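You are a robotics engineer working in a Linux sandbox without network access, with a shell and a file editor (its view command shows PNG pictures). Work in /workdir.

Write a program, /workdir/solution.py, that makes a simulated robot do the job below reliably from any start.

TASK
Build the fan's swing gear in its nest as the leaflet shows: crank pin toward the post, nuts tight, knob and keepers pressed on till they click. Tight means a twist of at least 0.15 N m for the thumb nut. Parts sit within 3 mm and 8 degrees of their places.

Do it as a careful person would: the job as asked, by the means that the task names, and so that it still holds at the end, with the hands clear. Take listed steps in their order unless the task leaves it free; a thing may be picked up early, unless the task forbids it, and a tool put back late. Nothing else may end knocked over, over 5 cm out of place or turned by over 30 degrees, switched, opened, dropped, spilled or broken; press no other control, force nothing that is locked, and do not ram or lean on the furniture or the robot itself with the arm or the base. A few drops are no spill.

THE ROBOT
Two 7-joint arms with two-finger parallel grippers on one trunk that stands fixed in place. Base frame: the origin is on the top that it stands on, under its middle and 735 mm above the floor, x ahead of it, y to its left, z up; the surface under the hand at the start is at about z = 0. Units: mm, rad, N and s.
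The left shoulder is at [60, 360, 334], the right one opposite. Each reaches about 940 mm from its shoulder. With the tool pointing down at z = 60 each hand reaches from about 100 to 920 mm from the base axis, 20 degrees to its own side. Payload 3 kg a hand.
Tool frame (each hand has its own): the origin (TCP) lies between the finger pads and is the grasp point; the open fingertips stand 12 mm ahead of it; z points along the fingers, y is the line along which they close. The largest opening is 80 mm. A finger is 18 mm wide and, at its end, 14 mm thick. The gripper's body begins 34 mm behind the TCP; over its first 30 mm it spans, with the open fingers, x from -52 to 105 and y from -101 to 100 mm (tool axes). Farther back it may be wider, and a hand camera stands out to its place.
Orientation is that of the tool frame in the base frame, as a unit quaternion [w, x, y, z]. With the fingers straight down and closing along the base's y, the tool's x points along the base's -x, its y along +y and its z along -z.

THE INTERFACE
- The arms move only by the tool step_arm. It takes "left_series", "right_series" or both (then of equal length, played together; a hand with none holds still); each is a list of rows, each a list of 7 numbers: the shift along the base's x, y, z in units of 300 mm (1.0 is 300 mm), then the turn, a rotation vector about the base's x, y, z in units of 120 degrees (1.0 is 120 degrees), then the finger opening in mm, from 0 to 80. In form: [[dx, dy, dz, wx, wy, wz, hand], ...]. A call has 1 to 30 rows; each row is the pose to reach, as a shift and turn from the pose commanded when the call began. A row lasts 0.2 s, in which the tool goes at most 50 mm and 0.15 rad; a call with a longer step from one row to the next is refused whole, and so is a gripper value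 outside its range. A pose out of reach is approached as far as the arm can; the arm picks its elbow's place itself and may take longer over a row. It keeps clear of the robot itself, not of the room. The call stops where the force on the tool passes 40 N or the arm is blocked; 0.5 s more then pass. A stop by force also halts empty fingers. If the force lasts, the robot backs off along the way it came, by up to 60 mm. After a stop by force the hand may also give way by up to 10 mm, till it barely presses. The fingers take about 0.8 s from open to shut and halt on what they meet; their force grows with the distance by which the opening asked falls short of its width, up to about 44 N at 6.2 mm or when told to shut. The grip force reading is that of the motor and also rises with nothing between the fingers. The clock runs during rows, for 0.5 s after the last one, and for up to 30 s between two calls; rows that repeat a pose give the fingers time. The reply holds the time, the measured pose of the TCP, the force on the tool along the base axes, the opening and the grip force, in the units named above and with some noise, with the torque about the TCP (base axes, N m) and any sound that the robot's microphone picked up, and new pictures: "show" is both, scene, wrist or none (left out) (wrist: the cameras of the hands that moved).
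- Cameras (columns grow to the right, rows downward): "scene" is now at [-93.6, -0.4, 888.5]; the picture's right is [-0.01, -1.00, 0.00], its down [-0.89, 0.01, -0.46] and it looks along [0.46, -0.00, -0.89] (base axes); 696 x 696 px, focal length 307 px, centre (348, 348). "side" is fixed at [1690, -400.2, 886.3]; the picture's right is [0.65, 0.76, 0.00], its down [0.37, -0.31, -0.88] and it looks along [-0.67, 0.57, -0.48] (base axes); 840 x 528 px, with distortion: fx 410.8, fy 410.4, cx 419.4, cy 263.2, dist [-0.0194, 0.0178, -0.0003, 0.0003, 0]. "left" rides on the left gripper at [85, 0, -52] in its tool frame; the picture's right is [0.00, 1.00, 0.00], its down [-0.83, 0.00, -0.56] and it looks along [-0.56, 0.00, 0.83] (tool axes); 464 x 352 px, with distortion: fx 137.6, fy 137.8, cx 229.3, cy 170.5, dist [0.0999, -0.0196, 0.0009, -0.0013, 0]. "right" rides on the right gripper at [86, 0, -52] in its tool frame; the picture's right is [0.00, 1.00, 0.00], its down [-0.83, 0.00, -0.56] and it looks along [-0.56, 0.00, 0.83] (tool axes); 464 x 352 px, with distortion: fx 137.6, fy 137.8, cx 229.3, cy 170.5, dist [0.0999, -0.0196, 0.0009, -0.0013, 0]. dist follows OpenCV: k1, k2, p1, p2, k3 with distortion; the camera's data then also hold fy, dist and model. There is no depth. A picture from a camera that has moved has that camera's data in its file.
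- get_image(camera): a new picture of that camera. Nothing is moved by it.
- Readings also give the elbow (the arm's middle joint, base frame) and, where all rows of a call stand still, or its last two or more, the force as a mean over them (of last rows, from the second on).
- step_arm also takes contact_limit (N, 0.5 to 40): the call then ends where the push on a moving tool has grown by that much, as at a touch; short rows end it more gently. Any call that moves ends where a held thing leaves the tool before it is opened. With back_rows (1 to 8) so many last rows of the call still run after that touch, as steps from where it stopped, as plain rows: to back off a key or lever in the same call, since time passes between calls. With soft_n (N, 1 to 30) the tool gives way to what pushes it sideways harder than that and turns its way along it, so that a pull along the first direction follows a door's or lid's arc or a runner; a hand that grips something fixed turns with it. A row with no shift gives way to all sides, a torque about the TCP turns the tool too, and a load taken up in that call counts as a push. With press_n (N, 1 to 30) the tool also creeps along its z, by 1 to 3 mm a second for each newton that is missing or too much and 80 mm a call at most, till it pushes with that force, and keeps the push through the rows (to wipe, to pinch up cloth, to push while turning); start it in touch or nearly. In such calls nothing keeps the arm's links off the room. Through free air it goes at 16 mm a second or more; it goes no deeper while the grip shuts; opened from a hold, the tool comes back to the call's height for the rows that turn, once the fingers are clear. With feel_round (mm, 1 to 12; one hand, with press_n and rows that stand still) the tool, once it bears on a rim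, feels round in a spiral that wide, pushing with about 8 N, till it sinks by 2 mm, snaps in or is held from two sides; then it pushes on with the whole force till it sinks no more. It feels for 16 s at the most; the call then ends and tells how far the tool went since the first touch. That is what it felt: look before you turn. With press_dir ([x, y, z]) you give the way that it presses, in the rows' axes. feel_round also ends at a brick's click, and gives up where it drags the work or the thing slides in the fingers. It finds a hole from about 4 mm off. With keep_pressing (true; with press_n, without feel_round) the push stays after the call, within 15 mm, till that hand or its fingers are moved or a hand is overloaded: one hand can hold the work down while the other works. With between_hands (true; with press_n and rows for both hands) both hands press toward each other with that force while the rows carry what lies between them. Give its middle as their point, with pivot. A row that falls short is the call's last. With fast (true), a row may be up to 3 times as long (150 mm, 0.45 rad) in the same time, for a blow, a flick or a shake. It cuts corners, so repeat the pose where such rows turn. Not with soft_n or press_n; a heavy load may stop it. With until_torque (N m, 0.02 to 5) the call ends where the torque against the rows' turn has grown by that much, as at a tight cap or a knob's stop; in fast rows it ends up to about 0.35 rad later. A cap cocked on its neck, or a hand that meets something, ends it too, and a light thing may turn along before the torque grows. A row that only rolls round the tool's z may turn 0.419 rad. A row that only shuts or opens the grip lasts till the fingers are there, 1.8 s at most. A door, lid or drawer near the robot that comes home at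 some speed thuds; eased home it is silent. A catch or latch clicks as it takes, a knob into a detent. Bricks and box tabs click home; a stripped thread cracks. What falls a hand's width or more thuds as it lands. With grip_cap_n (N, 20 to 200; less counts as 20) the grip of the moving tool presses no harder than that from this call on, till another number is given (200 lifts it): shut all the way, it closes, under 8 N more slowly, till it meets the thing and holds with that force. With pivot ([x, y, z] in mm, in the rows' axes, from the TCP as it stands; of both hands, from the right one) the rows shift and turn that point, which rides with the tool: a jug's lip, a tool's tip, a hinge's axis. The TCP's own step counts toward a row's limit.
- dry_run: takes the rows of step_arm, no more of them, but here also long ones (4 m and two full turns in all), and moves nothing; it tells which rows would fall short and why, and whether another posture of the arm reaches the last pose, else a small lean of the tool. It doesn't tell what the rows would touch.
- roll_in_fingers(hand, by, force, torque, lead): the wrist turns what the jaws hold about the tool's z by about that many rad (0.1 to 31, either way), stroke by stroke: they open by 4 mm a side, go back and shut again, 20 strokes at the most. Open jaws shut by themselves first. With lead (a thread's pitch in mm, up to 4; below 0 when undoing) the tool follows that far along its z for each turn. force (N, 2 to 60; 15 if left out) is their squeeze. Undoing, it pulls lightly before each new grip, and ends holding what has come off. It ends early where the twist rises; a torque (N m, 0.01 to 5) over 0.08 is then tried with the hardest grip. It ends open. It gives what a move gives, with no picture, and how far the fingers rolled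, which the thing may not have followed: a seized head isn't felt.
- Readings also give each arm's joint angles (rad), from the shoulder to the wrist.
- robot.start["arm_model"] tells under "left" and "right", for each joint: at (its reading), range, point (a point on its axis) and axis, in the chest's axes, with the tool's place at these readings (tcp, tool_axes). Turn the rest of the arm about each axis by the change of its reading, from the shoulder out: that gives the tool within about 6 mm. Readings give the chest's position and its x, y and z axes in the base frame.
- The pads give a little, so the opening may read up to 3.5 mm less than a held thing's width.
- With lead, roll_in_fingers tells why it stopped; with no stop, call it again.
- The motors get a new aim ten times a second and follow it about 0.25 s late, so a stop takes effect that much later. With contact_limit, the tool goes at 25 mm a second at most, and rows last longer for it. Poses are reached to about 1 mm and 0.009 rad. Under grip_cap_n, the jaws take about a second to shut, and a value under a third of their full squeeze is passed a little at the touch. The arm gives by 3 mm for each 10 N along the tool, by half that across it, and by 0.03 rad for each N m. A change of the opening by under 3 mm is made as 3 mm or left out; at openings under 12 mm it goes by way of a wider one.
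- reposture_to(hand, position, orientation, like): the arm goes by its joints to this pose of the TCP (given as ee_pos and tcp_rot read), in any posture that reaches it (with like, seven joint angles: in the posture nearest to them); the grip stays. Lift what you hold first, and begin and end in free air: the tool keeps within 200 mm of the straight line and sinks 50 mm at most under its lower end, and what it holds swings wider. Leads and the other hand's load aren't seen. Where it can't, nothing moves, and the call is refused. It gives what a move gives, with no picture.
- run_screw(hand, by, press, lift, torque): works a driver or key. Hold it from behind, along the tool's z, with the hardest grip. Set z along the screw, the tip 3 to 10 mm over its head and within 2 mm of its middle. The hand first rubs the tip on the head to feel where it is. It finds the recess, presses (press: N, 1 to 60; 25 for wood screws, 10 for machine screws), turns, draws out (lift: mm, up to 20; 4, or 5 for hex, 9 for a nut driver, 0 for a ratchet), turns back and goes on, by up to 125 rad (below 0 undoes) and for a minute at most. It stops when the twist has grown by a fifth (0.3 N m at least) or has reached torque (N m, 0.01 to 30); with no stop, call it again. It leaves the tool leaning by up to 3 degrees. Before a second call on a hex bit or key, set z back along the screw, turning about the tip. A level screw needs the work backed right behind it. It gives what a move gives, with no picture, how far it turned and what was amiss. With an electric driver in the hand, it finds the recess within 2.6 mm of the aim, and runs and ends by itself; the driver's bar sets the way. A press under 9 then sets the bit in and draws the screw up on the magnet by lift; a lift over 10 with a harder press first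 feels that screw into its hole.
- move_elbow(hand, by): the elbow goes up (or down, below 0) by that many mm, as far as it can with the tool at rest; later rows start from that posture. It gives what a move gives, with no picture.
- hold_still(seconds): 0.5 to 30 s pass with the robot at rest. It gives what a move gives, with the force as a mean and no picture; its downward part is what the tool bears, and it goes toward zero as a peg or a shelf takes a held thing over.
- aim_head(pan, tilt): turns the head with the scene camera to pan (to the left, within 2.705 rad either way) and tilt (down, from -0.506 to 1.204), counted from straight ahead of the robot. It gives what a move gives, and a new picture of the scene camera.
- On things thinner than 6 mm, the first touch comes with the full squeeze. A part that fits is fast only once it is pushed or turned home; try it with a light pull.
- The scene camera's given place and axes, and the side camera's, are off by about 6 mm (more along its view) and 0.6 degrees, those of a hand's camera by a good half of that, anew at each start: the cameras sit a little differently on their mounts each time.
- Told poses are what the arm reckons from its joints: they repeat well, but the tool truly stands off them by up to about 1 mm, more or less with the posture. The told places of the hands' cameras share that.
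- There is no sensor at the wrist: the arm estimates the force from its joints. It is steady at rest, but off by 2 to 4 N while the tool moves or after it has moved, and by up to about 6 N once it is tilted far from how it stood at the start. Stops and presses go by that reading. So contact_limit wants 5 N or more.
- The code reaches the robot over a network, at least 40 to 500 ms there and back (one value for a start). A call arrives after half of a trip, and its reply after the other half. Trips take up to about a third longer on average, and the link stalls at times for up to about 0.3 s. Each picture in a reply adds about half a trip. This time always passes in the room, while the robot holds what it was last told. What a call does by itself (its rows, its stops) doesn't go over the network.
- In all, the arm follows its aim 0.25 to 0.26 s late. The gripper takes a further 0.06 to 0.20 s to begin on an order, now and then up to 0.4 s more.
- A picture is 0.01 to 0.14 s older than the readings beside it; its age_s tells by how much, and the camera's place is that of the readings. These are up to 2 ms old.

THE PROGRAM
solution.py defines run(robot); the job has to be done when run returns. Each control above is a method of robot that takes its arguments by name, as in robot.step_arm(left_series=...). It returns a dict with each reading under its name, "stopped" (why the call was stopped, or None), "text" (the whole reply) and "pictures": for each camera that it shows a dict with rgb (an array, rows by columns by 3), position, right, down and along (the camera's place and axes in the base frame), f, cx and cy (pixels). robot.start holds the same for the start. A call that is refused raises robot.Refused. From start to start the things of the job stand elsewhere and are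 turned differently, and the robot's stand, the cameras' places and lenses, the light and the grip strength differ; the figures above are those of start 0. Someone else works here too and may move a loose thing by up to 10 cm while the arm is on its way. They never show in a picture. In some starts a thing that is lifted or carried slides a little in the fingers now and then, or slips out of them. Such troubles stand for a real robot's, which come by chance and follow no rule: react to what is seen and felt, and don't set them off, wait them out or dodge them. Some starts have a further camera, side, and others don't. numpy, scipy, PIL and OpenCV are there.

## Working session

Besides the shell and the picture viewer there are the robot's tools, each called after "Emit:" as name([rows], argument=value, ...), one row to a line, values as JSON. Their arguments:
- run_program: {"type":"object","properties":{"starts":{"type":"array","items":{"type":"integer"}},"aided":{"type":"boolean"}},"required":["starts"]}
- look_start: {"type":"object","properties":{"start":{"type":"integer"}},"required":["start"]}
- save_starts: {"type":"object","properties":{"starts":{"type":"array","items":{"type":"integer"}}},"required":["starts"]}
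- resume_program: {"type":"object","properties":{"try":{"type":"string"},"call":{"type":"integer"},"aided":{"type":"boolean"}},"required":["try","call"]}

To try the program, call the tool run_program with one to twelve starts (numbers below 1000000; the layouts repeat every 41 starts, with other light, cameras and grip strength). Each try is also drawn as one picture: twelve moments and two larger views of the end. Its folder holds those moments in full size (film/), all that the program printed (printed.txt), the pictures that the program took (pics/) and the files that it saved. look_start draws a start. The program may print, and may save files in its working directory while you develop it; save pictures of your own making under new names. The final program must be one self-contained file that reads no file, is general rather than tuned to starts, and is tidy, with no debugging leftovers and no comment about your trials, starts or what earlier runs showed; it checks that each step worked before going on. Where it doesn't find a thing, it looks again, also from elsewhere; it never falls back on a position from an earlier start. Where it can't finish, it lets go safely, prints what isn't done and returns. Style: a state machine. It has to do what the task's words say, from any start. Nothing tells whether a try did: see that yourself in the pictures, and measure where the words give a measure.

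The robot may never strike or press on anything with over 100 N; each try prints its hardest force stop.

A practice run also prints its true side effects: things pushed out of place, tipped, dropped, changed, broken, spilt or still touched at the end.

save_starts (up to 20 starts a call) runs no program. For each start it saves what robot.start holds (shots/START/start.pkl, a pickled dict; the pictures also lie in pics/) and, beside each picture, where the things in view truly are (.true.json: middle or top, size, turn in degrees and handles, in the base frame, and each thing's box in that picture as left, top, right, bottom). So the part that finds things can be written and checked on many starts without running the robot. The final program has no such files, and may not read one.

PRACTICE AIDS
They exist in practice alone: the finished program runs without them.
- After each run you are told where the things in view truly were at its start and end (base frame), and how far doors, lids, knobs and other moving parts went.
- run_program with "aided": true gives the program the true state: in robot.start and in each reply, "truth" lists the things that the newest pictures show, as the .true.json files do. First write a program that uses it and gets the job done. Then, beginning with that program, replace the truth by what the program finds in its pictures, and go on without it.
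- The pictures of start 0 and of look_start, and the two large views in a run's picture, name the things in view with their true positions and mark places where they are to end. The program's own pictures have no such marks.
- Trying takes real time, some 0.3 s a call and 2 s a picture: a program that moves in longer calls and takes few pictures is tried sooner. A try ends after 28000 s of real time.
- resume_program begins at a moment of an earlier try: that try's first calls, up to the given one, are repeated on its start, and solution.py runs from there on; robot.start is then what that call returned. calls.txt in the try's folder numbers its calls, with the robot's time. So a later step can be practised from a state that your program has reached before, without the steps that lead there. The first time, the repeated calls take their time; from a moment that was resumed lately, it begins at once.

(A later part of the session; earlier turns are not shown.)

```bash
cd /workdir; cat src/90_job.py
```

```text
# ---------------------------------------------------------------- the job

CALIBRATION_VIEWS = rad([(-30, 41, 28), (45, 11, 28), (100, 45, 10), (165, 26, 40)])
NUT_PITCH, NUT_TRAVEL, NUT_TCP, NUT_OPENING = 1.0, 6.05, 15.0, 36
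NUT_LEAD = NUT_PITCH / (2 * np.pi)
TIGHT, TOO_TIGHT = 0.17, 0.6
STROKES = (2.0, 0.12, 0.12, 0.12, 0.12, 0.12, 0.12)
PUSHES = (15, 22, 30)
PIN_GRIP = vec(CRANK_THROW, 0, 57 + FINGERTIP)
BOSS = Shape(Cylinder(10.9, 45, 49.5))
PIN, CAPPED_PIN = Shape(CRANK.shape.solids[-1]), Shape(Cylinder(6.5, 54.3, 65.3, (CRANK_THROW, 0)))
CRANK_STEP, LINK_STEP, KEEPER_STEP = ([kind for kind, _ in STEPS].index(kind) for kind in (CRANK, LINK, KEEPER))
GLARE = 0.68
MOST_SETBACKS = 12


class Job:
    """The state machine. Each state is a method that returns the next state."""

    def __init__(self, robot):
        self.robot, self.cell = robot, Cell(robot)
        self.scout = Scout(self.cell)
        self.calibrated = self.tight = False
        self.step = self.setbacks = self.blocks = self.proud = 0
        self.shunned = []
        self.part = self.plan = self.held = self.goal = self.last_seen = None

    def run(self):
        state = self.find_case
        while state:
            try:
                state = state()
            except (Trouble, self.robot.Refused, ValueError, IndexError, cv2.error) as trouble:
                print(f'Step {self.step + 1}: {trouble}')
                self.setbacks += 1
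                state = self.recover
            if state and self.setbacks > MOST_SETBACKS:
                state = self.give_up()

    @property
    def kind(self):
        return STEPS[self.step][0]

    @property
    def seat(self):
        return self.cell.case.pose @ STEPS[self.step][1]

    @property
    def arm(self):
        return self.cell.arms[self.cell.active]

    # -- getting to know the table

    def find_case(self):
        cell = self.cell
        for hand, slant in product(HANDS, rad([25, 10])):
            if cell.find_case(cell.look_at(cell.board((0, 0, 10)), 300, slant + 0.05 * self.setbacks, hands=[hand])):
                return self.calibrate
        raise Trouble('the gear case is not to be seen')

    def calibrate(self):
        cell = self.cell
        pictures = [cell.look_at(cell.board((0, -10, 25)), 150, slant, sight, hands=[hand], yaw=yaw * MIRROR[hand][1])
                    for hand in HANDS for yaw, slant, sight in CALIBRATION_VIEWS]
        support = cell.calibrate(pictures)
        dev('  calibrated', round(support, 2), cell.board.p, np.degrees(cell.board.yaw))  #DEV
        if support < 0.45:
            raise Trouble('the pictures of the gear case do not agree')
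        self.calibrated = True
        cell.loose = [Part(kind, cell.board @ kind.home) for kind, _ in STEPS if kind.home is not None]
        return self.survey

    def survey(self):
        """Maps the parts that are missing.

        One that is nowhere on the table may have fallen into its seat, or else lie where the map shows another.
        """
        cell = self.cell
        self.scout.survey(self.last_seen)
        if any(part.kind is self.kind for part in cell.loose):
            return self.choose
        self.setbacks += 1
        if self.setbacks > 3:
            cell.loose = [part for part in cell.loose if part.kind.home is not None]
        self.part, self.goal = Part(self.kind, self.seat), self.seat
        cell.fitted.append(self.part)
        return self.verify

    def lose_track(self):
        """Takes the part off the map, to be looked for again."""
        cell, self.last_seen = self.cell, self.part.centre
        cell.loose, cell.fitted = ([part for part in parts if part is not self.part] for parts in (cell.loose, cell.fitted))
        self.part = self.held = None

    def next_step(self):
        self.step, self.setbacks, self.shunned, self.tight = self.step + 1, 0, [], False
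        self.part = self.last_seen = None
        return self.true_crank if self.step in (LINK_STEP, KEEPER_STEP, len(STEPS)) else self.choose

    # -- picking

    def choose(self):
        cell = self.cell
        if self.step == len(STEPS):
            return self.finish if self.all_clicked() else self.press_on_top
        planners = [Planner(cell, part, self.seat, self.shunned) for part in cell.loose if part.kind is self.kind]
        if not planners:
            return self.survey
        found = best_plan(planners, bool(self.shunned))
        if found is None:
            self.part = planners[0].part
            raise Trouble(f'no grip on the {self.kind.name}')
        self.plan, self.part, self.blocks = found[1], found[1].part, 0
        dev('  plan', round(found[0], 2), self.plan.to_seat, 'risk', round(self.plan.risk, 1), self.plan.hand, dt(self.part.pose @ self.plan.grip.pose), '->', dt(self.plan.goal @ self.plan.grip.pose))  #DEV
        return self.approach

    def approach(self):
        """Stops just above the part and checks that it still lies as mapped."""
        cell, part, grip = self.cell, self.part, self.plan.grip
        tool = part.pose @ grip.pose
        self.shunned.append((self.plan.hand, tool))
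        cell.travel(self.plan.hand, self.plan.pick_posture)
        above = max(part.points[:, 2].max(), cell.board.p[2] + 12) + 7 - tool(hand_corners(self.plan.opening))[:, 2].min()
        self.arm.come_down(tool, above, opening=self.plan.opening, contact_limit=14)
        picture = cell.photo(cell.active)
        lying = abs(part.pose.axis[2]) < 0.9
        spread = (0.7, 0.7, 0, 0, 0, 0.02) if lying and part.kind is not SHAFT else (2, 2, 0.5, 0, 0, 0.05 * (lying or part.kind.fits is not None))
        pose, support = fit_body(part, [picture], spread, cell.things(part))
        dev('  near', pose.p - part.pose.p, np.degrees(rot_log(pose.R @ part.pose.R.T)), round(support, 2), Part(part.kind, pose).centre, true(picture, part.kind))  #DEV
        if support < 0.33 or np.linalg.norm(pose(part.shape.centre) - part.centre) > 2.5 + 0.5 * self.setbacks:
            raise Trouble(f'the {part.kind.name} is not where it was')
        part.pose = pose
        self.arm.go((pose @ grip.pose).raised(above))
        return self.grip

    def grip(self):
        cell, arm, part, grip = self.cell, self.arm, self.part, self.plan.grip
        tool = part.pose @ grip.pose
        tips = tool(fingertips(self.plan.opening))
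        if part.pose.axis[2] < 0.7 and (tips[:, 2] - cell.ground(tips)).min() < 1.5:
            arm.move(tool.raised(-4), 1, hold=1, contact_limit=6)
            dev('  touched', arm.tool.p - tool.p, arm.force)  #DEV
        else:
            arm.move(tool, 5, hold=1, contact_limit=10)
        if arm.aim.p[2] > tool.p[2] + 2:
            raise Trouble('the fingers met something on the way down')
        arm.set_opening(0)
        dev('  width', arm.width, arm.force, arm.tool.p - (part.pose @ grip.pose).p)  #DEV
        self.check_grip()
        held = arm.tool.inv() @ part.pose
        self.held = held.shifted(-held(grip.pose.p) * (0, 1, 0))
        cell.loose.remove(part)
        arm.load = self.held(part.shape.creases[0][::5])
        self.in_hand(cell.photo(arm.hand))  #DEV
        return self.carry

    def in_hand(self, picture):  #DEV
        part = Part(self.kind, picture.tool @ self.held)  #DEV
        dev('  in hand TRUE', [((t[0] - part.centre) @ picture.tool.R, t[1:]) for t in true(picture, part.kind) if np.linalg.norm(t[0] - part.centre) < 25])  #DEV

    def grips_part(self):
        return abs(self.arm.width - self.plan.grip.width + 1) < 2.5

    def check_grip(self):
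        if not self.grips_part():
            raise Trouble(f'the fingers do not hold the {self.kind.name}')

    def carry(self):
        self.cell.travel(self.plan.hand, self.plan.place_posture)
        self.check_grip()
        self.goal = self.plan.goal
        self.arm.come_down(self.goal @ self.held.inv(), self.kind.entry + 8 if self.plan.to_seat else 20, contact_limit=12)
        return self.align if self.plan.to_seat else self.set_down

    def let_go(self):
        arm = self.arm
        self.part.pose, self.held = arm.tool @ self.held, None
        arm.load = np.zeros((0, 3))
        arm.set_opening(self.plan.grip.narrow)

    def lower_to_board(self):
        self.arm.move(self.goal.raised(-1) @ self.held.inv(), 2, hold=1, contact_limit=6)
        self.let_go()
        self.arm.rise()

    def set_down(self):
        """Puts the part on the board, to be picked again in a better way."""
        self.setbacks, self.shunned = self.setbacks + 1, []
        self.lower_to_board()
        self.lose_track()
        self.scout.inspect(self.kind, self.last_seen)
        return self.choose

    # -- fitting

    def align(self):
        """Brings the part right over its seat, by a picture that shows both."""
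        cell, arm, part = self.cell, self.arm, self.part
        in_case = cell.case.pose.inv() @ self.plan.goal
        for _ in range(3):
            self.check_grip()
            picture = cell.photo(arm.hand)
            part.pose = picture.tool @ self.held
            self.in_hand(picture)  #DEV
            case, support = fit_body(cell.case, [picture], (1, 1, 1, 0.003, 0.003, 0.003), [part, *cell.fitted],
                                     reaches=(3, 2, 1.5, 1.5))
            self.goal = case @ in_case
            dev('  case', case.p - cell.case.pose.p, round(support, 2), 'error', self.goal.p - part.pose.p, np.degrees(rot_log(self.goal.R @ part.pose.R.T)))  #DEV
            if np.linalg.norm((self.goal.p - part.pose.p)[:2]) < 0.4:
                break
            arm.go(self.goal.raised(self.kind.entry + 4) @ part.pose.inv() @ arm.aim, hold=1)
        return self.insert

    def offset(self):
        """How far the part in the hand is from its seat."""
        return self.arm.tool.p - (self.goal @ self.held.inv()).p

    def straighten(self):
        """Takes back most of a sideways drift, so that nothing is left leaning."""
        drift = self.offset() * (1, 1, 0)
        self.arm.move(self.arm.aim.shifted(-unit(drift) * max(np.linalg.norm(drift) - 0.7, 0)), 1, hold=1)

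    def insert(self):
        """Lowers the part till it bears. A few mm may be left over where it has slid down in the fingers."""
        arm, kind = self.arm, self.kind
        arm.move(arm.aim.raised(-self.offset()[2] - 2), 2, hold=1, contact_limit=7)
        dev('  short by', round(self.offset()[2], 2), self.offset()[:2], arm.force)  #DEV
        self.check_grip()
        if self.offset()[2] > kind.proud + 1.5:
            arm.press(10, 2, feel_round=3 + 2 * self.blocks)
            dev('  felt, short by', round(self.offset()[2], 2), self.offset()[:2], arm.force, extra(self.cell.reply))  #DEV
            self.check_grip()
            if self.offset()[2] > max(kind.proud + 3.5, 5.5):
                raise Trouble(f'the {kind.name} does not go in')
            self.straighten()
        return {NUT: self.screw, KNOB: self.press, KEEPER: self.press}.get(kind, self.release)

    def leave_in_seat(self):
        self.part.pose, self.held = self.goal, None
        self.arm.load = np.zeros((0, 3))
        self.cell.fitted.append(self.part)

    def release(self):
        self.leave_in_seat()
        self.arm.set_opening(self.plan.grip.narrow)
        return self.verify

    def screw(self):
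        """Runs the nut down its stud. The hand drifts as it rolls, so it is set right between the runs."""
        if self.held is None:
            self.cell.hover(self.goal.p + NUT_TCP * UP, HEADINGS, self.proud, NUT_OPENING)
        else:
            self.leave_in_seat()
            self.proud = NUT_TRAVEL
        arm = self.arm
        for _ in range(4):
            rolled, tight = arm.roll(float(np.clip(self.proud / NUT_LEAD + 2, 3, 31)), 0.2, NUT_PITCH)
            self.proud -= rolled * NUT_LEAD
            dev('  rolled', rolled, tight, arm.tool.p - self.goal.p)  #DEV
            tool = tool_pose(self.goal.p + (NUT_TCP + max(self.proud, 0)) * UP, tool_yaw(arm.aim))
            arm.move(tool, 3, hold=1, opening=NUT_OPENING, contact_limit=10)
            if self.proud < (1 if tight else 0):
                break
        return self.tighten

    def tighten(self):
        """Turns the nut on with the full grip. Its twist is read at rest, as the drop when the fingers let go."""
        arm, stud = self.arm, self.goal.p
        for stroke in 3 * STROKES:
            if stroke == max(STROKES):
                arm.wind_back(sum(STROKES) + 0.3, stud)
            arm.set_opening(0)
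            if abs(arm.width - NUT.width + 1) > 2.5:
                raise Trouble('the fingers do not hold the nut')
            arm.turn(-stroke, stud, until_torque=TOO_TIGHT)
            loaded = arm.twist
            dev('  twist', stroke, round(loaded, 3), arm.width, arm.reading('finger_force'), arm.tool.p - stud, arm.q[6])  #DEV
            arm.set_opening(NUT_OPENING)
            dev('    drop', round(loaded - arm.twist, 3))  #DEV
            self.tight = loaded - arm.twist > TIGHT
            if self.tight:
                return self.verify
        raise Trouble('the nut does not get tight')

    def push_fits(self):
        """The push-on parts that are on their pins, or being put there, the latest first."""
        parts = self.cell.fitted + [self.part] * (self.held is not None)
        return [part for part in reversed(parts) if part.kind in CAPS]

    def all_clicked(self):
        return self.cell.clicked >= len(self.push_fits())

    def push_till_click(self, forces):
        """Pushes harder and harder, and then eases off. A force of None is the most that the arm gives."""
        arm = self.arm
        for force in forces:
            if not self.all_clicked():
                if force:
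                    arm.press(force, 8)
                else:
                    arm.move(arm.aim.raised(-18), 2, hold=1)
                dev('  pressed', force, arm.tool.p - self.goal.p, arm.force, extra(self.cell.reply)[1:])  #DEV
        arm.press(7, 6)
        dev('  eased', arm.tool.p - self.goal.p, arm.force)  #DEV

    def press(self):
        self.push_till_click(PUSHES)
        self.straighten()
        return self.release

    def press_on_top(self):
        """Presses with the shut fingertips on the parts of which one has not clicked."""
        self.setbacks += 1
        for part in self.push_fits():
            if not self.all_clicked():
                top = self.cell.hover(part.pose((0, 0, part.kind.height + FINGERTIP)), HEADINGS, part.kind.proud + 6, 0)
                self.arm.move(top.raised(-2), 2, hold=1, contact_limit=7)
                dev('  touch', self.arm.tool.p - top.p)  #DEV
                self.push_till_click((*PUSHES, None))
        if not self.all_clicked() and self.setbacks > 2:
            print('No click was heard, though the knob and keepers were pressed as hard as the arm can.')
            self.cell.clicked = len(self.push_fits())
        return self.verify if self.part else self.true_crank

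    def verify(self):
        """Looks whether the part sits in its seat, and decides what is still to be done with it."""
        part, kind = self.part, self.kind
        found, support = self.scout.near(part)
        seated = support > 0.3 and found.lies_at(part.pose)
        on_pin = support > 0.3 and np.linalg.norm((found.centre - part.centre)[:2]) < 2.5
        if kind is NUT and on_pin and not (seated and self.tight):
            self.setbacks, self.proud = self.setbacks + 1, max(found.centre[2] - part.centre[2], 0)
            return self.screw
        if kind in CAPS and on_pin:
            return self.next_step if self.all_clicked() else self.press_on_top
        if seated and (self.tight or not kind.proud):
            return self.next_step
        print(f'Step {self.step + 1}: the {kind.name} is not in its seat')
        self.lose_track()
        self.setbacks, self.tight = self.setbacks + 1, False
        if support > 0.45:
            self.cell.loose.append(found)
        return self.survey

    # -- the crank's turn

    def crank_turn(self, picture, pin, span):
        """How doubtful a picture of the crank is, the pose of its boss, and the turn of the pin from there.

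        Glare on the lid makes it as bright as the boss, and then the edges mislead.
        """
        cell, crank = self.cell, self.cell.fitted[CRANK_STEP]
        others = [body for body in cell.things(crank) if body.distance(crank.pose((CRANK_THROW, 0, 62))) > 0]
        seat = cell.case.pose @ STEPS[CRANK_STEP][1]
        boss, boss_support = fit_body(Body(BOSS, seat), [picture], (1.5, 1.5, 0.3, 0, 0, 0), others + [Body(pin, seat)], reaches=(3, 2, 1.5, 1.5))
        on_boss, on_lid = (picture.brightness(boss(circle(radius, (0, 0, 49.5))[0])) for radius in (9, 15))
        turns = rad(np.arange(-span, span + 1, 3))
        shifts = rot_z(turns) @ (CRANK_THROW * seat.R[:, 0]) - CRANK_THROW * seat.R[:, 0]
        turn = turns[picture.edge_match(Body(pin, boss), shifts, others).argmax()]
        pose, support = fit_body(Body(pin, boss @ Pose(R=rot_z(turn))), [picture], (0.2, 1, 0.3, 0, 0, 0), others,
                                 boss.R @ rot_z(turn), (2, 1.5, 1.5))
        x, y, _ = boss.inv()(pose((CRANK_THROW, 0, 0)))
        dev('  crank', np.degrees(turn), np.degrees(np.arctan2(y, x)).round(1), boss.p - seat.p, round(boss_support, 2), round(support, 2), round(on_lid / on_boss, 2), true(picture, CRANK))  #DEV
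        doubt = 2 * (min(support, boss_support) < 0.3) + on_lid / on_boss
        return doubt, boss, np.arctan2(y, x)

    def true_crank(self):
        """Checks that the crank pin still points at the post, and turns the crank back if not."""
        cell, seat = self.cell, self.cell.case.pose @ STEPS[CRANK_STEP][1]
        pin, span = CAPPED_PIN if self.step > KEEPER_STEP else PIN, 45 if self.step > LINK_STEP else 180
        for _ in range(4):
            views = []
            for side in (0, np.pi):
                if not views or views[0][0] > GLARE:
                    tool = cell.hover(seat(PIN_GRIP), [seat.yaw + side], 16, 30)
                    views.append(self.crank_turn(cell.photo(cell.active), pin, span))
            doubt, boss, turn = min(views, key=lambda view: view[0])
            if doubt > 2 or abs(turn) < rad(3 if doubt < GLARE else 9):
                return self.choose
            self.turn_crank(tool, boss, turn)
        print('The crank pin may not point quite at the post.')
        return self.choose

    def turn_crank(self, tool, crank, turn):
        """Takes the pin between the fingertips and moves it round toward the post."""
        arm, stroke = self.arm, np.clip(turn, -0.7, 0.7)
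        at_pin = Pose(crank(rot_z(turn) @ PIN_GRIP), rot_z(stroke) @ tool.R)
        arm.go(at_pin.raised(16))
        arm.go(at_pin, 4, hold=1, contact_limit=8)
        arm.set_opening(0)
        arm.turn(-stroke, crank.p)
        arm.set_opening(30)

    # -- the end, and setbacks

    def finish(self):
        for arm in self.cell.arms.values():
            arm.withdraw()
        print('The swing gear is built.')

    def put_aside(self):
        self.part.pose = self.arm.tool @ self.held
        self.plan = Planner(self.cell, self.part, self.seat, []).put_aside(self.plan)

    def recover(self):
        """Gets the hand clear, and goes on from what it still holds."""
        if not self.calibrated:
            return self.find_case
        if self.held is not None and self.grips_part():
            self.arm.rise()
            self.blocks += 1
            if self.blocks > 1:
                self.put_aside()
            return self.carry
        if self.held is not None:
            self.let_go()
        self.arm.set_opening(max(self.arm.opening, self.arm.width + 8))
        self.arm.rise()
        if self.part in self.cell.fitted:
            return self.verify
        if self.part is not None:
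            self.lose_track()
        return self.survey if self.step < len(STEPS) else self.finish

    def give_up(self):
        """Puts down what the hand holds, clears the table and says what is left."""
        with suppress(Trouble, self.robot.Refused):
            if self.held is not None and self.grips_part():
                self.arm.rise()
                self.put_aside()
                self.carry()
                self.lower_to_board()
        for arm in self.cell.arms.values():
            with suppress(Trouble, self.robot.Refused):
                arm.set_opening(max(arm.opening, arm.width + 8))
                arm.withdraw()
        print('Not done:', ', '.join(kind.name for kind, _ in STEPS[self.step:]) or 'the last check')
```

```bash
cd /workdir; cat src/10_base.py src/35_parts.py src/60_cell.py src/75_scout.py
```

```text
from collections import Counter, defaultdict, namedtuple
from contextlib import suppress
from functools import cached_property, lru_cache, partial
from itertools import islice, product

import cv2
import numpy as np
from scipy import ndimage
from scipy.spatial import ConvexHull
from scipy.spatial.transform import Rotation

HANDS = ('left', 'right')
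OTHER = {'left': 'right', 'right': 'left'}
UP = np.array([0.0, 0.0, 1.0])
DOWN = np.diag([-1.0, 1.0, -1.0])


class Trouble(Exception):
    """A step did not work; the state machine decides what to do about it."""


class NoView(Trouble):
    """No camera can be brought to see a place."""


# ---------------------------------------------------------------- geometry

def vec(*values):
    return np.array(values, float)


def unit(v):
    return v / np.maximum(np.linalg.norm(v, axis=-1, keepdims=True), 1e-9)


def rad(degrees):
    return np.radians(degrees)


def wrap(angle):
    return (angle + np.pi) % (2 * np.pi) - np.pi


def turn_about(angle, i, j):
    matrix = np.zeros(np.shape(angle) + (3, 3)) + np.eye(3)
    matrix[..., i, i] = matrix[..., j, j] = np.cos(angle)
    matrix[..., j, i] = np.sin(angle)
    matrix[..., i, j] = -np.sin(angle)
    return matrix


def rot_y(angle):
    return turn_about(angle, 2, 0)


def rot_z(angle):
    return turn_about(angle, 0, 1)


def rot_vec(v):
    return Rotation.from_rotvec(v).as_matrix()


def rot_log(matrix):
    return Rotation.from_matrix(matrix).as_rotvec()


class Pose:
    """A rigid placement: pose @ pose composes, pose(points) maps points."""

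    def __init__(self, p=(0, 0, 0), R=np.eye(3)):
        self.p, self.R = np.array(p, float), np.array(R, float)

    def __matmul__(self, other):
        return Pose(self(other.p), self.R @ other.R)

    def __call__(self, points):
        return np.asarray(points, float) @ self.R.T + self.p

    def inv(self):
        return Pose(-self.p @ self.R, self.R.T)

    def shifted(self, by):
        return Pose(self.p + by, self.R)

    def raised(self, by):
        return self.shifted(UP * by)

    def turned(self, R, about):
        return Pose(about + R @ (self.p - about), R @ self.R)

    @property
    def axis(self):
        return self.R[:, 2]

    @property
    def yaw(self):
        return float(np.arctan2(self.R[1, 0], self.R[0, 0]))


def tool_pose(p, yaw, lean=0.0):
    """Fingers down at p. At yaw 0 the camera looks ahead; a positive lean lifts the camera."""
    return Pose(p, rot_z(yaw) @ rot_y(lean) @ DOWN)


def tool_yaw(tool):
    return float(np.arctan2(-tool.R[0, 1], tool.R[1, 1]))


def angle_between(a, b):
    return float(np.arccos(np.clip(a @ b, -1, 1)))


def best_of(results):
    """The cheapest of some (cost, result) pairs, of which any may be None."""
    return min(filter(None, results), key=lambda pair: pair[0], default=None)


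def cheapest(options, extra_cost, slack=0.3, patience=120):
    """Branch and bound over (cost, option) pairs. extra_cost(option) gives (more cost, result) or None."""
    best_cost, best, left = np.inf, None, np.inf
    for cost, option in sorted(options, key=lambda pair: pair[0]):
        left -= 1
        if cost + slack >= best_cost or left < 0:
            break
        found = extra_cost(option)
        if found is not None and cost + found[0] < best_cost:
            best_cost, best, left = cost + found[0], found[1], patience
    return None if best is None else (best_cost, best)


# ---------------------------------------------------------------- the parts
# The board's frame has its origin in the middle of the board's top; the case's frame is the same while
# the case sits in its nest. The post is toward -y. Each round part has its axis along its own z.

BOARD_TOP, WALL_Y = 12.0, -660.0
SPINDLE_Y, AXLE_Y, CRANK_Y, POST_Y, SLOT_Y, STUD_X, CRANK_THROW = 32.0, 6.0, -24.0, -88.0, 51.4, 41.0, 7.0
SIDES = (1, -1)

CASE = Shape(
    Box((-29, 29), (-53, 63), (0, 12), holes=[(0, y, 2.7) for y in (SPINDLE_Y, AXLE_Y, CRANK_Y)]),
    Box((-29, 29), (-53, -50), (12, 26)), Box((-29, 29), (60, 63), (12, 26)), Box((-11, 11), (-99, -53), (0, 8)),
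    Cylinder(6, 8, 52, (0, POST_Y)), Cylinder(2.9, 52, 66, (0, POST_Y)),
    *[Box((26 * s, 29 * s), y, (12, top)) for s in SIDES
      for y, top in (((-53, 46.9), 26), ((46.9, 55.9), 17.2), ((55.9, 63), 26))],
    *[Cylinder(r, z0, z1, (STUD_X * s, 0)) for s in SIDES for r, z0, z1 in ((8, 0, 45), (2.7, 45, 61))])
FIXTURES = [
    Shape(Box((-20, 20), (63.5, 77), (0, 10)), Box((-15, 15), (-113, -99.5), (0, 10)),
          *[Box((29.5 * s, 43 * s), y, (0, 10)) for s in SIDES for y in ((-50, -18), (8, 40))]),
    Shape(*[Box((x - 1.5, x + 1.5), (158, 182), (0, 15)) for x in (-88, -31)]),
    *[Shape(Box((x - 13, x + 13), (y - 13, y + 13), (0, 9))) for x, y in ((-90, 250), (-90, 320), (30, 240))],
    Shape(*[Box((-32, -18), (y - 4, y + 4), (0, 8)) for y in (-178.5, -221.5)]),
    Shape(Cylinder(3.7, 0, 3.5, (-100, -170)))]
BOARD = Shape(Box((-160, 160), (-420, 420), (-BOARD_TOP, 0)))
BOARD_SIDES = Shape(Box((-160, 160), (-420, 420), (-30, -7)))
LABEL = Shape(Box((-159, -137), (-57, 57), (-1, 0)))
TABLE = Box((-410, 300), (WALL_Y + 8, 515), (-100, 200))
LEAFLET, LEAFLET_PLACE = Shape(Box((0, 200), (-228, 228), (0, 305))), Pose((171, 0, -BOARD_TOP), rot_y(rad(29)))


class Kind:
    """A kind of part.

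    grip is the point that goes between the pads and width what they close on; spare lists the height and
    width of other places by which it can be taken. entry is how far above its
    seat the part first meets anything, and proud how far above it rests till it is screwed or pressed on.
    sides are the headings from which it can be gripped (None: any), and fits the turns about its z that
    leave it looking the same (None: any). tilt is how its z leans when it rests on the bare board, and
    home is its pose in its holder.
    """

    def __init__(self, name, colour, solids, grip, width, entry, proud=0, sides=None, fits=None, two_ended=False,
                 tilt=0, home=None, spare=()):
        self.name, self.colour, self.shape = name, colour, Shape(*solids)
        self.grip, self.width, self.entry, self.proud = vec(*grip), width, entry, proud
        self.sides, self.fits, self.two_ended, self.tilt, self.home = sides, fits, two_ended, rad(tilt), home
        self.spare, self.flip = spare, Pose().turned(rot_y(np.pi), self.shape.centre)
        self.height = np.ptp(self.shape.creases[0][:, 2])
        self.girth = np.sort(np.ptp(self.shape.creases[0], axis=0))[1]


ALONG_X, ALONG_Y = rot_y(np.pi / 2), rot_z(-np.pi / 2)
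SHAFT = Kind('worm shaft', 'grey', [Cylinder(6.8, -47, -31.5), Cylinder(3.8, -31.5, 36), Cylinder(5.5, -24, 24)],
             (0, 0, -41), 14, 11, tilt=90, home=Pose((-60, 170, 14), ALONG_X), spare=[(0, 11)])
AXLE = Kind('idler axle', 'brass', [Cylinder(2.7, 0, 38.6)],
            (0, 0, 30), 5.5, 9, two_ended=True, tilt=90, home=Pose((-90, 320, 0)), spare=[(19, 5.5), (39, 5.5)])
SPINDLE = Kind('clutch spindle', 'grey',
               [Cylinder(2.7, 0, 9), Cylinder(7.7, 9, 15), Cylinder(3.9, 15, 54.5), Cylinder(2.7, 54.5, 63)],
               (0, 0, 42), 8, 9, tilt=90, home=Pose((-90, 250, 0)), spare=[(12, 15.4), (29, 8), (52, 8)])
IDLER = Kind('idler gear', 'red', [Cylinder(18, 0, 6.2, bore=2.9), Cylinder(8.1, 6.2, 22.3, bore=2.9)],
             (0, 0, 18), 16, 30, spare=[(3, 35.5)])
CRANK = Kind('crank gear', 'grey',
             [Cylinder(2.7, 0, 16), Cylinder(22.2, 16, 22), Cylinder(5.8, 22, 39.5), Cylinder(10.9, 39.5, 49.5),
              Cylinder(2.7, 49.5, 63.3, (CRANK_THROW, 0))],
             (0, 0, 43.5), 22, 15, fits=[0], tilt=39, spare=[(19, 44)])
WORM_GEAR = Kind('worm gear', 'green', [Cylinder(14.1, 0, 6.1, bore=3.9), Cylinder(7.6, 6.1, 15.6, bore=3.9)],
                 (0, 0, 14), 15, 48, spare=[(3, 28)])
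SPRING = Kind('clutch spring', 'grey', [Cylinder(6.1, 0, 9.7, bore=4.7)], (0, 0, 8), 12.5, 32, two_ended=True)
LID = Kind('lid', 'grey',
           [Box((-63, 53), (-29, 29), (19, 22), holes=[(-SPINDLE_Y, 0, 4.6), (-CRANK_Y, 0, 11.7)]),
            Box((-63, -60), (-29, 29), (0, 19)), Box((50, 53), (-29, 29), (0, 19)),
            *[Box((-63, 53), (26 * s, 29 * s), (0, 19)) for s in SIDES],
            *[Box((-7, 7), (29 * s, 36 * s), (19, 22)) for s in SIDES],
            *[Cylinder(9, 19, 22, (0, STUD_X * s), bore=4.1) for s in SIDES]],
           (-23, 0, 13), 58, 21, sides=[0, 180], fits=[0])
NUT = Kind('thumb nut', 'brass', [Cylinder(6, 0, 4, bore=3.4), Cylinder(12.6, 4, 13, bore=3.4)],
           (0, 0, 9), 24.5, 13, proud=6.5)
LINK = Kind('link', 'grey',
            [Box((-23.5, 23.5), (-6, 6), (0, 5)), *[Cylinder(7.5, 0, 5, (28.5 * s, 0), bore=3.8) for s in SIDES]],
            (0, 0, 4.5), 12, 14, sides=[0, 180], fits=[0, 180], two_ended=True, home=Pose((-25, -200, 8), ALONG_Y))
KNOB = Kind('pull knob', 'grey', [Cylinder(10, 0, 6, bore=3), Cylinder(10, 6, 17.6)], (0, 0, 13), 20, 9, proud=2.5)
KEEPER = Kind('keeper', 'blue', [Cylinder(6.5, 0, 6, bore=3), Cylinder(6.5, 6, 11.6)], (0, 0, 8), 13, 9, proud=2)
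CAPS = (KNOB, KEEPER)

# The leaflet's steps: each part and its seat in the case's frame.
STEPS = [(SHAFT, Pose((0, SLOT_Y, 21), ALONG_X)),
         (AXLE, Pose((0, AXLE_Y, 3))), (SPINDLE, Pose((0, SPINDLE_Y, 3))),
         (IDLER, Pose((0, AXLE_Y, 12))),
         (CRANK, Pose((0, CRANK_Y, 3), ALONG_Y)), (WORM_GEAR, Pose((0, SPINDLE_Y, 18))),
         (SPRING, Pose((0, SPINDLE_Y, 34))),
         (LID, Pose((0, 0, 26), ALONG_Y)),
         (NUT, Pose((STUD_X, 0, 48))), (NUT, Pose((-STUD_X, 0, 48))),
         (LINK, Pose((0, (CRANK_Y - CRANK_THROW + POST_Y) / 2, 52.3), ALONG_Y)),
         (KNOB, Pose((0, SPINDLE_Y, 57.5))),
         (KEEPER, Pose((0, CRANK_Y - CRANK_THROW, 57.3))), (KEEPER, Pose((0, POST_Y, 57.3)))]


class Part(Body):
    def __init__(self, kind, pose):
        super().__init__(kind.shape, pose, kind.colour)
        self.kind = kind

    def lies_at(self, pose):
        return np.linalg.norm(self.centre - pose(self.shape.centre)) < 3 and angle_between(self.pose.axis, pose.axis) < rad(8)


# ---------------------------------------------------------------- what is where

SIGHT, CLOSE_SIGHT = rad(28), rad(10)
VIEW_LEANS = rad(np.arange(-35, 36, 7))
LOOK_HEIGHT, LEAST_GAP = 50.0, 1.2
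HANDY_YAW = {'left': rad(-40), 'right': rad(40)}
FOOT = Shape(Cylinder(74, 0, 400), Box((-150, 30), (-103, 103), (0, 18)), Box((-130, 0), (-85, 85), (0, 100)))
TRUNK = [Body(FOOT, Pose(SHOULDER * (1, side, 0))) for side in SIDES]
TRUNK.append(Body(Shape(Cylinder(53, 0, 70), Box((-150, 70), (-32, 32), (70, 500))), Pose()))


class Cell:
    """The robot and everything known about the table."""

    def __init__(self, robot):
        self.robot, self.reply = robot, robot.start
        self.arms = {hand: Arm(self, hand) for hand in HANDS}
        self.lenses = {hand: Lens(robot.start['pictures'][hand], self.arms[hand].tool) for hand in HANDS}
        self.board = Pose((330, 0, BOARD_TOP))
        self.case = Body(CASE, self.board)
        self.loose, self.fitted = [], []
        self.active = 'left'
        self.clicked = 0

    def note(self, reply):
        """Keeps a move's readings, and counts the parts that were heard to click on and not to pop off again."""
        self.reply = reply
        heard = str(reply.get('heard'))
        self.clicked += heard.count('snap') + heard.count('click') - heard.count('pop')
        return reply

    def surroundings(self, points):
        """The distance to the leaflet and to the wall beside the table."""
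        return np.minimum(self.leaflet().distance(points), points[..., 1] - self.board.p[1] - WALL_Y)

    def leaflet(self):
        return Body(LEAFLET, self.board @ LEAFLET_PLACE, 'any')

    def fixtures(self):
        return [Body(shape, self.board, 'wood') for shape in FIXTURES] + [Body(LABEL, self.board)]

    def scenery(self):
        return TRUNK + [self.leaflet()]

    def things(self, *but):
        return [body for body in (self.case, *self.fixtures(), *self.loose, *self.fitted) if body not in but]

    def ground(self, points):
        """The height of the board or table under some points."""
        on_board = (np.abs(self.board.inv()(points)[..., :2]) < (160, 420)).all(-1)
        return self.board.p[2] - BOARD_TOP * ~on_board

    def height_of(self, body):
        """How far a body is above the ground."""
        return (body.points[:, 2] - self.ground(body.points)).min()

    def by_the_edge(self, body):
        return np.ptp(self.ground(body.points)) > 0

    def crowding(self, tool, opening, bodies, margin):
        """A cost for how near the hand comes to things on its way down to a pose; None if it would touch."""
        points = tool(hand_points(opening))
        points = points[points[:, 2] < SAFE_HEIGHT]
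        if not len(points):
            return 0.0
        if min(Body(BOARD, self.board).distance(points).min(), points[:, 2].min() - self.board.p[2] + BOARD_TOP) < 0.8:
            return None
        bodies = sorted(bodies, key=lambda body: np.linalg.norm(body.centre - tool.p))
        bodies += [Body(BOARD_SIDES, self.board), self.leaflet()]
        if any(body.gap(points[::3], 2) < LEAST_GAP for body in bodies[:5]):
            return None
        swept = np.vstack([points + UP * up for up in (0, 5, 10, 16, 23, 31, 40, 50)])
        swept = swept[swept[:, 2] < SAFE_HEIGHT]
        gaps = vec(*[body.gap(swept if isinstance(body, Part) else points, 10) for body in bodies])
        return None if gaps.min() < LEAST_GAP else 1.5 * ((1 - gaps / 10) ** 2).sum() + 3 * max(margin - gaps.min(), 0)

    def travel(self, hand, posture):
        self.active = hand
        self.arms[hand].travel(posture)

    def hover(self, point, yaws, above, opening):
        """Brings the handiest hand, fingers down, to some way above a point. Returns its pose at the point."""
        def reach(option):
            found = self.arms[option[0]].posture_for(option[1], SAFE_HEIGHT + FINGERTIP - point[2])
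            return found and (found[0], (*option, found[1]))

        found = cheapest([(0.4 * (hand != self.active) + 0.15 * abs(wrap(yaw - HANDY_YAW[hand])), (hand, tool_pose(point, yaw)))
                          for hand, yaw in product(HANDS, yaws)], reach)
        if found is None:
            raise Trouble(f'no hand reaches {point.round()}')
        hand, tool, posture = found[1]
        self.travel(hand, posture)
        self.arms[hand].set_opening(opening)
        self.arms[hand].come_down(tool, above, contact_limit=12)
        return tool

    def photo(self, hand):
        data = self.robot.get_image(camera=hand)['pictures'][hand]
        return Picture(data, self.lenses[hand], self.arms[hand].width)

    def viewpoint(self, hand, point, distance, yaw, lean, sight):
        """The tool pose from which the camera sees a point at the angle `sight` from the fingers' direction."""
        tool = tool_pose((0, 0, 0), yaw, lean)
        return tool.shifted(point - tool(self.lenses[hand].on_tool.p + distance * vec(-np.sin(sight), 0, np.cos(sight))))

    def clears(self, tool):
        """Whether the open hand stays well above everything near it."""
        points = tool(hand_points(80)[::3])
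        for body in self.things():
            near = np.linalg.norm((points - body.centre)[:, :2], axis=1) < body.shape.radius + 20
            if (points[near, 2] < body.points[:, 2].max() + 15).any():
                return False
        return True

    def look_at(self, point, distance, slant, sight=SIGHT, floor=SAFE_HEIGHT, hands=HANDS, yaw=None, unlike=()):
        """Takes a picture of a point at a slant from the vertical, from another side than some earlier ones."""
        others = [body for body in self.things() + self.scenery() if body.distance(point) > 6] + [Body(BOARD, self.board)]
        options = []
        for hand, heading, lean, farther in product(hands, rad(np.arange(-180, 180, 15)), VIEW_LEANS, range(0, 200, 15)):
            tool = self.viewpoint(hand, point, distance + farther, heading, lean, sight)
            eye = tool(self.lenses[hand].on_tool.p)
            cost = 2 * abs(sight - lean - slant) + farther / 50 + 0.6 * (hand != self.active)
            cost += 0.15 * abs(wrap(heading - HANDY_YAW[hand])) if yaw is None else 2 * abs(wrap(heading - yaw))
            cost += sum(4 * max(0, 0.9 - angle_between(unit(eye - point), unit(old.camera.p - point))) for old in unlike)
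            if tool(hand_corners(80))[:, 2].min() >= floor:
                options.append((cost, (hand, tool, eye)))

        def reach(option):
            hand, tool, eye = option
            rise = max(SAFE_HEIGHT - tool(hand_corners(80))[:, 2].min(), 0)
            found = self.clears(tool) and self.arms[hand].posture_for(tool, rise)
            if found:
                hidden = any(body.hides(point[None] - 3 * UP, eye)[0] for body in others)
                return found[0] + 3 * hidden, (hand, found[1], tool)

        found = cheapest(options, reach)
        if found is None:
            raise NoView(f'no view of {point.round()}')
        hand, posture, tool = found[1]
        self.travel(hand, posture)
        arm = self.arms[hand]
        if arm.opening < 70 or np.linalg.norm(arm.aim.p - tool.p) > 3:
            arm.come_down(tool, 0, opening=80, slack=40)
        return self.photo(hand)

    # -- the case, and the cameras' errors

    def find_case(self, picture):
        """Searches a picture from high above for the case. Returns whether it is there."""
        shifts, found = lattice(130, 220, 0, 3.5), []
        for yaw in rad([-12, -6, 0, 6, 12]):
            case = Body(CASE, Pose(self.board.p, rot_z(yaw)))
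            scores = picture.edge_match(case, shifts, every=8)
            found.append((scores.max(), case.pose.shifted(shifts[scores.argmax()])))
        pose, support = fit_body(Body(CASE, max(found, key=lambda f: f[0])[1]), [picture], (4, 4, 0, 0, 0, 0.06))
        if support > 0.4:
            self.board = self.case.pose = pose
        return support > 0.4

    def bare_board(self, picture):
        """The chroma of the board round the case."""
        pixels = picture.project(self.board(lattice(130, 200, 0, 8)))
        return picture.chroma[picture.indices(pixels)][picture.shows(pixels)]

    def calibrate(self, pictures):
        """Finds the case's place and each camera's error from pictures taken all round the case."""
        slopes, shifts, offsets = [], lattice(12, 12, 16, 2), []
        for picture in pictures:
            offsets.append(shifts[picture.edge_match(self.case, shifts, self.fixtures(), 5).argmax()])
            slopes.append(np.hstack([np.eye(3)] + [-picture.told.R * (picture.lens is lens) for lens in self.lenses.values()]))
        prior = np.diag(1 / vec(10, 10, 0.5, 4, 4, 8, 4, 4, 8))
        x = np.linalg.lstsq(np.vstack(slopes + [prior]), np.concatenate(offsets + [np.zeros(9)]), rcond=None)[0]
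        self.board = self.case.pose = self.case.pose.shifted(x[:3])
        for lens, shift in zip(self.lenses.values(), x[3:].reshape(2, 3)):
            lens.correction = lens.correction.shifted(shift)

        def place(x, picture, index):
            first = 6 + 6 * list(self.lenses.values()).index(picture.lens)
            camera = picture.told.shifted(x[18 + 3 * index:][:3]) @ picture.lens.correction @ nudge(x[first:first + 6])
            return camera.inv() @ self.case.pose @ nudge(x)

        views = [(picture, *picture.visible_edges(self.case, self.fixtures()), partial(place, picture=picture, index=i))
                 for i, picture in enumerate(pictures)]
        spread = [2, 2, 0.5, 0, 0, 0.02] + [2, 2, 3, 0.007, 0.007, 0.007] * 2 + [0.25] * 3 * len(pictures)
        x, support = fit_edges(views, spread, (3, 2.5, 2, 1.5, 1.5, 1.5))
        self.board = self.case.pose = self.case.pose @ nudge(x)
        for lens, error in zip(self.lenses.values(), x[6:18].reshape(2, 6)):
            lens.correction = lens.correction @ nudge(error)
            lens.board_chroma = np.median(np.vstack(
                [self.bare_board(picture) for picture in pictures if picture.lens is lens]), 0)
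        return support


# ---------------------------------------------------------------- keeping a map of the loose parts

# Large parts come first, so that no small one is seen in a corner of them.
SEARCH_ORDER = [LID, CRANK, SHAFT, LINK, SPINDLE, IDLER, WORM_GEAR, NUT, AXLE, KEEPER, KNOB, SPRING]
NEAR_SPOTS = [(70, 330), (70, 120), (70, -180), (70, -380), (-130, -170), (-130, -400)]
FAR_SPOTS = [(0, -560), (-280, -130), (-280, 130), (-130, 100), (-130, 330), (0, 470)]
# Thin, shiny parts show less of their colour.
LEAST_CONTRAST = {SPRING: 0.27, SPINDLE: 0.35, AXLE: 0.35, SHAFT: 0.4}


class Scout:
    """Finds the parts that are not on the map, and checks those that are."""

    def __init__(self, cell):
        self.cell = cell
        self.random = np.random.default_rng(0)

    def missing(self):
        wanted = Counter(kind for kind, _ in STEPS)
        wanted.subtract(part.kind for part in self.cell.loose + self.cell.fitted)
        return [kind for kind in SEARCH_ORDER for _ in range(wanted[kind])]

    def close_up(self, kind, point, earlier, yaw=None):
        """One more picture of a place, with the hand above any part whose place is not known."""
        floor = max([LOOK_HEIGHT] + [BOARD_TOP + 15 + other.height for other in self.missing()])
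        distance = max(80, 2.2 * kind.shape.radius + 30)
        return self.cell.look_at(point, distance, rad(45 if earlier else 10), CLOSE_SIGHT, floor, yaw=yaw, unlike=earlier)

    def near(self, part):
        """Where a part is, as close pictures show it within some mm of its place on the map, and how clearly."""
        pictures, others = [], self.cell.things(part)
        shifts, spread = lattice(3, 3, 8, 1) + 4 * UP, (1, 1, 1, 0.03, 0.03, 0.03 * (part.kind.fits is not None))
        for _ in range(3):
            pictures.append(self.close_up(part.kind, part.centre, pictures))
            if len(pictures) > 1:
                shift = shifts[sum(picture.edge_match(part, shifts, others, 2) for picture in pictures).argmax()]
                fits = [fit_body(Part(part.kind, pose), pictures, spread, others, reaches=(2.5, 2, 1.5, 1.5))
                        for pose in (part.pose, part.pose.shifted(shift))]
                pose, support = fits[int(fits[1][1] > fits[0][1] + 0.03)]
                found = Part(part.kind, pose)
                dev('  near seat', found.centre - part.centre, np.degrees(rot_log(pose.R @ part.pose.R.T)), round(support, 2), 'TRUE', [(t[0] - part.centre, t[1:]) for t in true(pictures[-1], part.kind)])  #DEV
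                if support > 0.3 and found.lies_at(part.pose):
                    break
        return found, support

    def settled(self, part):
        """A part that all but lies on the ground is laid on it. A round one that has fallen has its y made level."""
        if part.pose.axis[2] < 0.95 and angle_between(part.laid_down().axis, part.pose.axis) < rad(6):
            part.pose = part.laid_down()
        if part.kind.fits is None and abs(part.pose.axis[2]) < 0.999:
            part.pose = part.pose @ Pose(R=rot_z(np.arctan2(part.pose.R[2, 1], part.pose.R[2, 0])))
        gap = self.cell.height_of(part)
        if abs(gap) < 2.5:
            part.pose = part.pose.raised(-gap)
        return part

    def inspect(self, kind, point):
        """Looks closely at a place, and maps the part if it is there. Returns whether it is.

        A cap looks much the same from all sides, so it always gets a third look, end on if it lies.
        """
        search, pictures, yaw = Search(self.cell, kind), [], None
        for _ in range(3):
            pictures.append(self.close_up(kind, point, pictures, yaw))
            score, point = search.meeting_point(pictures[-2:], point)
            dev('  inspect', kind.name, point, round(score, 2))  #DEV
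            if score < 0.1:
                return False
            if len(pictures) > 1:
                fit = search.best_fit(pictures, point)
                dev('  fit', kind.name, Part(kind, fit.pose).centre, fit.pose.axis, round(np.degrees(fit.pose.yaw)), np.round(fit[::2] + fit[3:], 2), true(pictures[-1], kind))  #DEV
                if kind in CAPS and len(pictures) < 3:
                    x, y, z = fit.pose.axis * np.copysign(1, fit.pose.axis[0])
                    yaw = np.arctan2(y, x) if abs(z) < 0.7 else None
                elif fit.contrast > LEAST_CONTRAST.get(kind, 0.5) and fit.support > 0.35 and fit.score > 0.75:
                    self.cell.loose.append(self.settled(Part(kind, fit.pose)))
                    return True
        return False

    def follow_up(self, kind, views, rejected):
        """Inspects the likeliest places at which some pictures show a kind of part."""
        search, tries = Search(self.cell, kind), 0
        for score, point in sorted((seen for view in views for seen in search.sightings(view)), key=lambda seen: -seen[0]):
            if tries < 3 and all(np.linalg.norm(point - old) > 30 for old in rejected):
                dev('  sighting', kind.name, point, round(score, 2))  #DEV
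                tries += 1
                try:
                    if self.inspect(kind, point):
                        return
                except NoView:
                    pass
                rejected.append(point)

    def survey(self, around=None):
        """Looks over the table in widening rounds till no part is missing, first round a point if one is given."""
        cell, rejected = self.cell, defaultdict(list)
        rounds = [[cell.board((*spot, 0)) for spot in spots] for spots in (NEAR_SPOTS, FAR_SPOTS, NEAR_SPOTS)]
        if around is not None:
            rounds.insert(0, [vec(*around[:2], cell.board.p[2])])
        for spots in rounds:
            if self.missing():
                views = [cell.look_at(spot + self.random.normal(0, 10, 3) * (1, 1, 0), 150, rad(28)) for spot in spots]
                for kind in self.missing():
                    self.follow_up(kind, views, rejected[kind])
```

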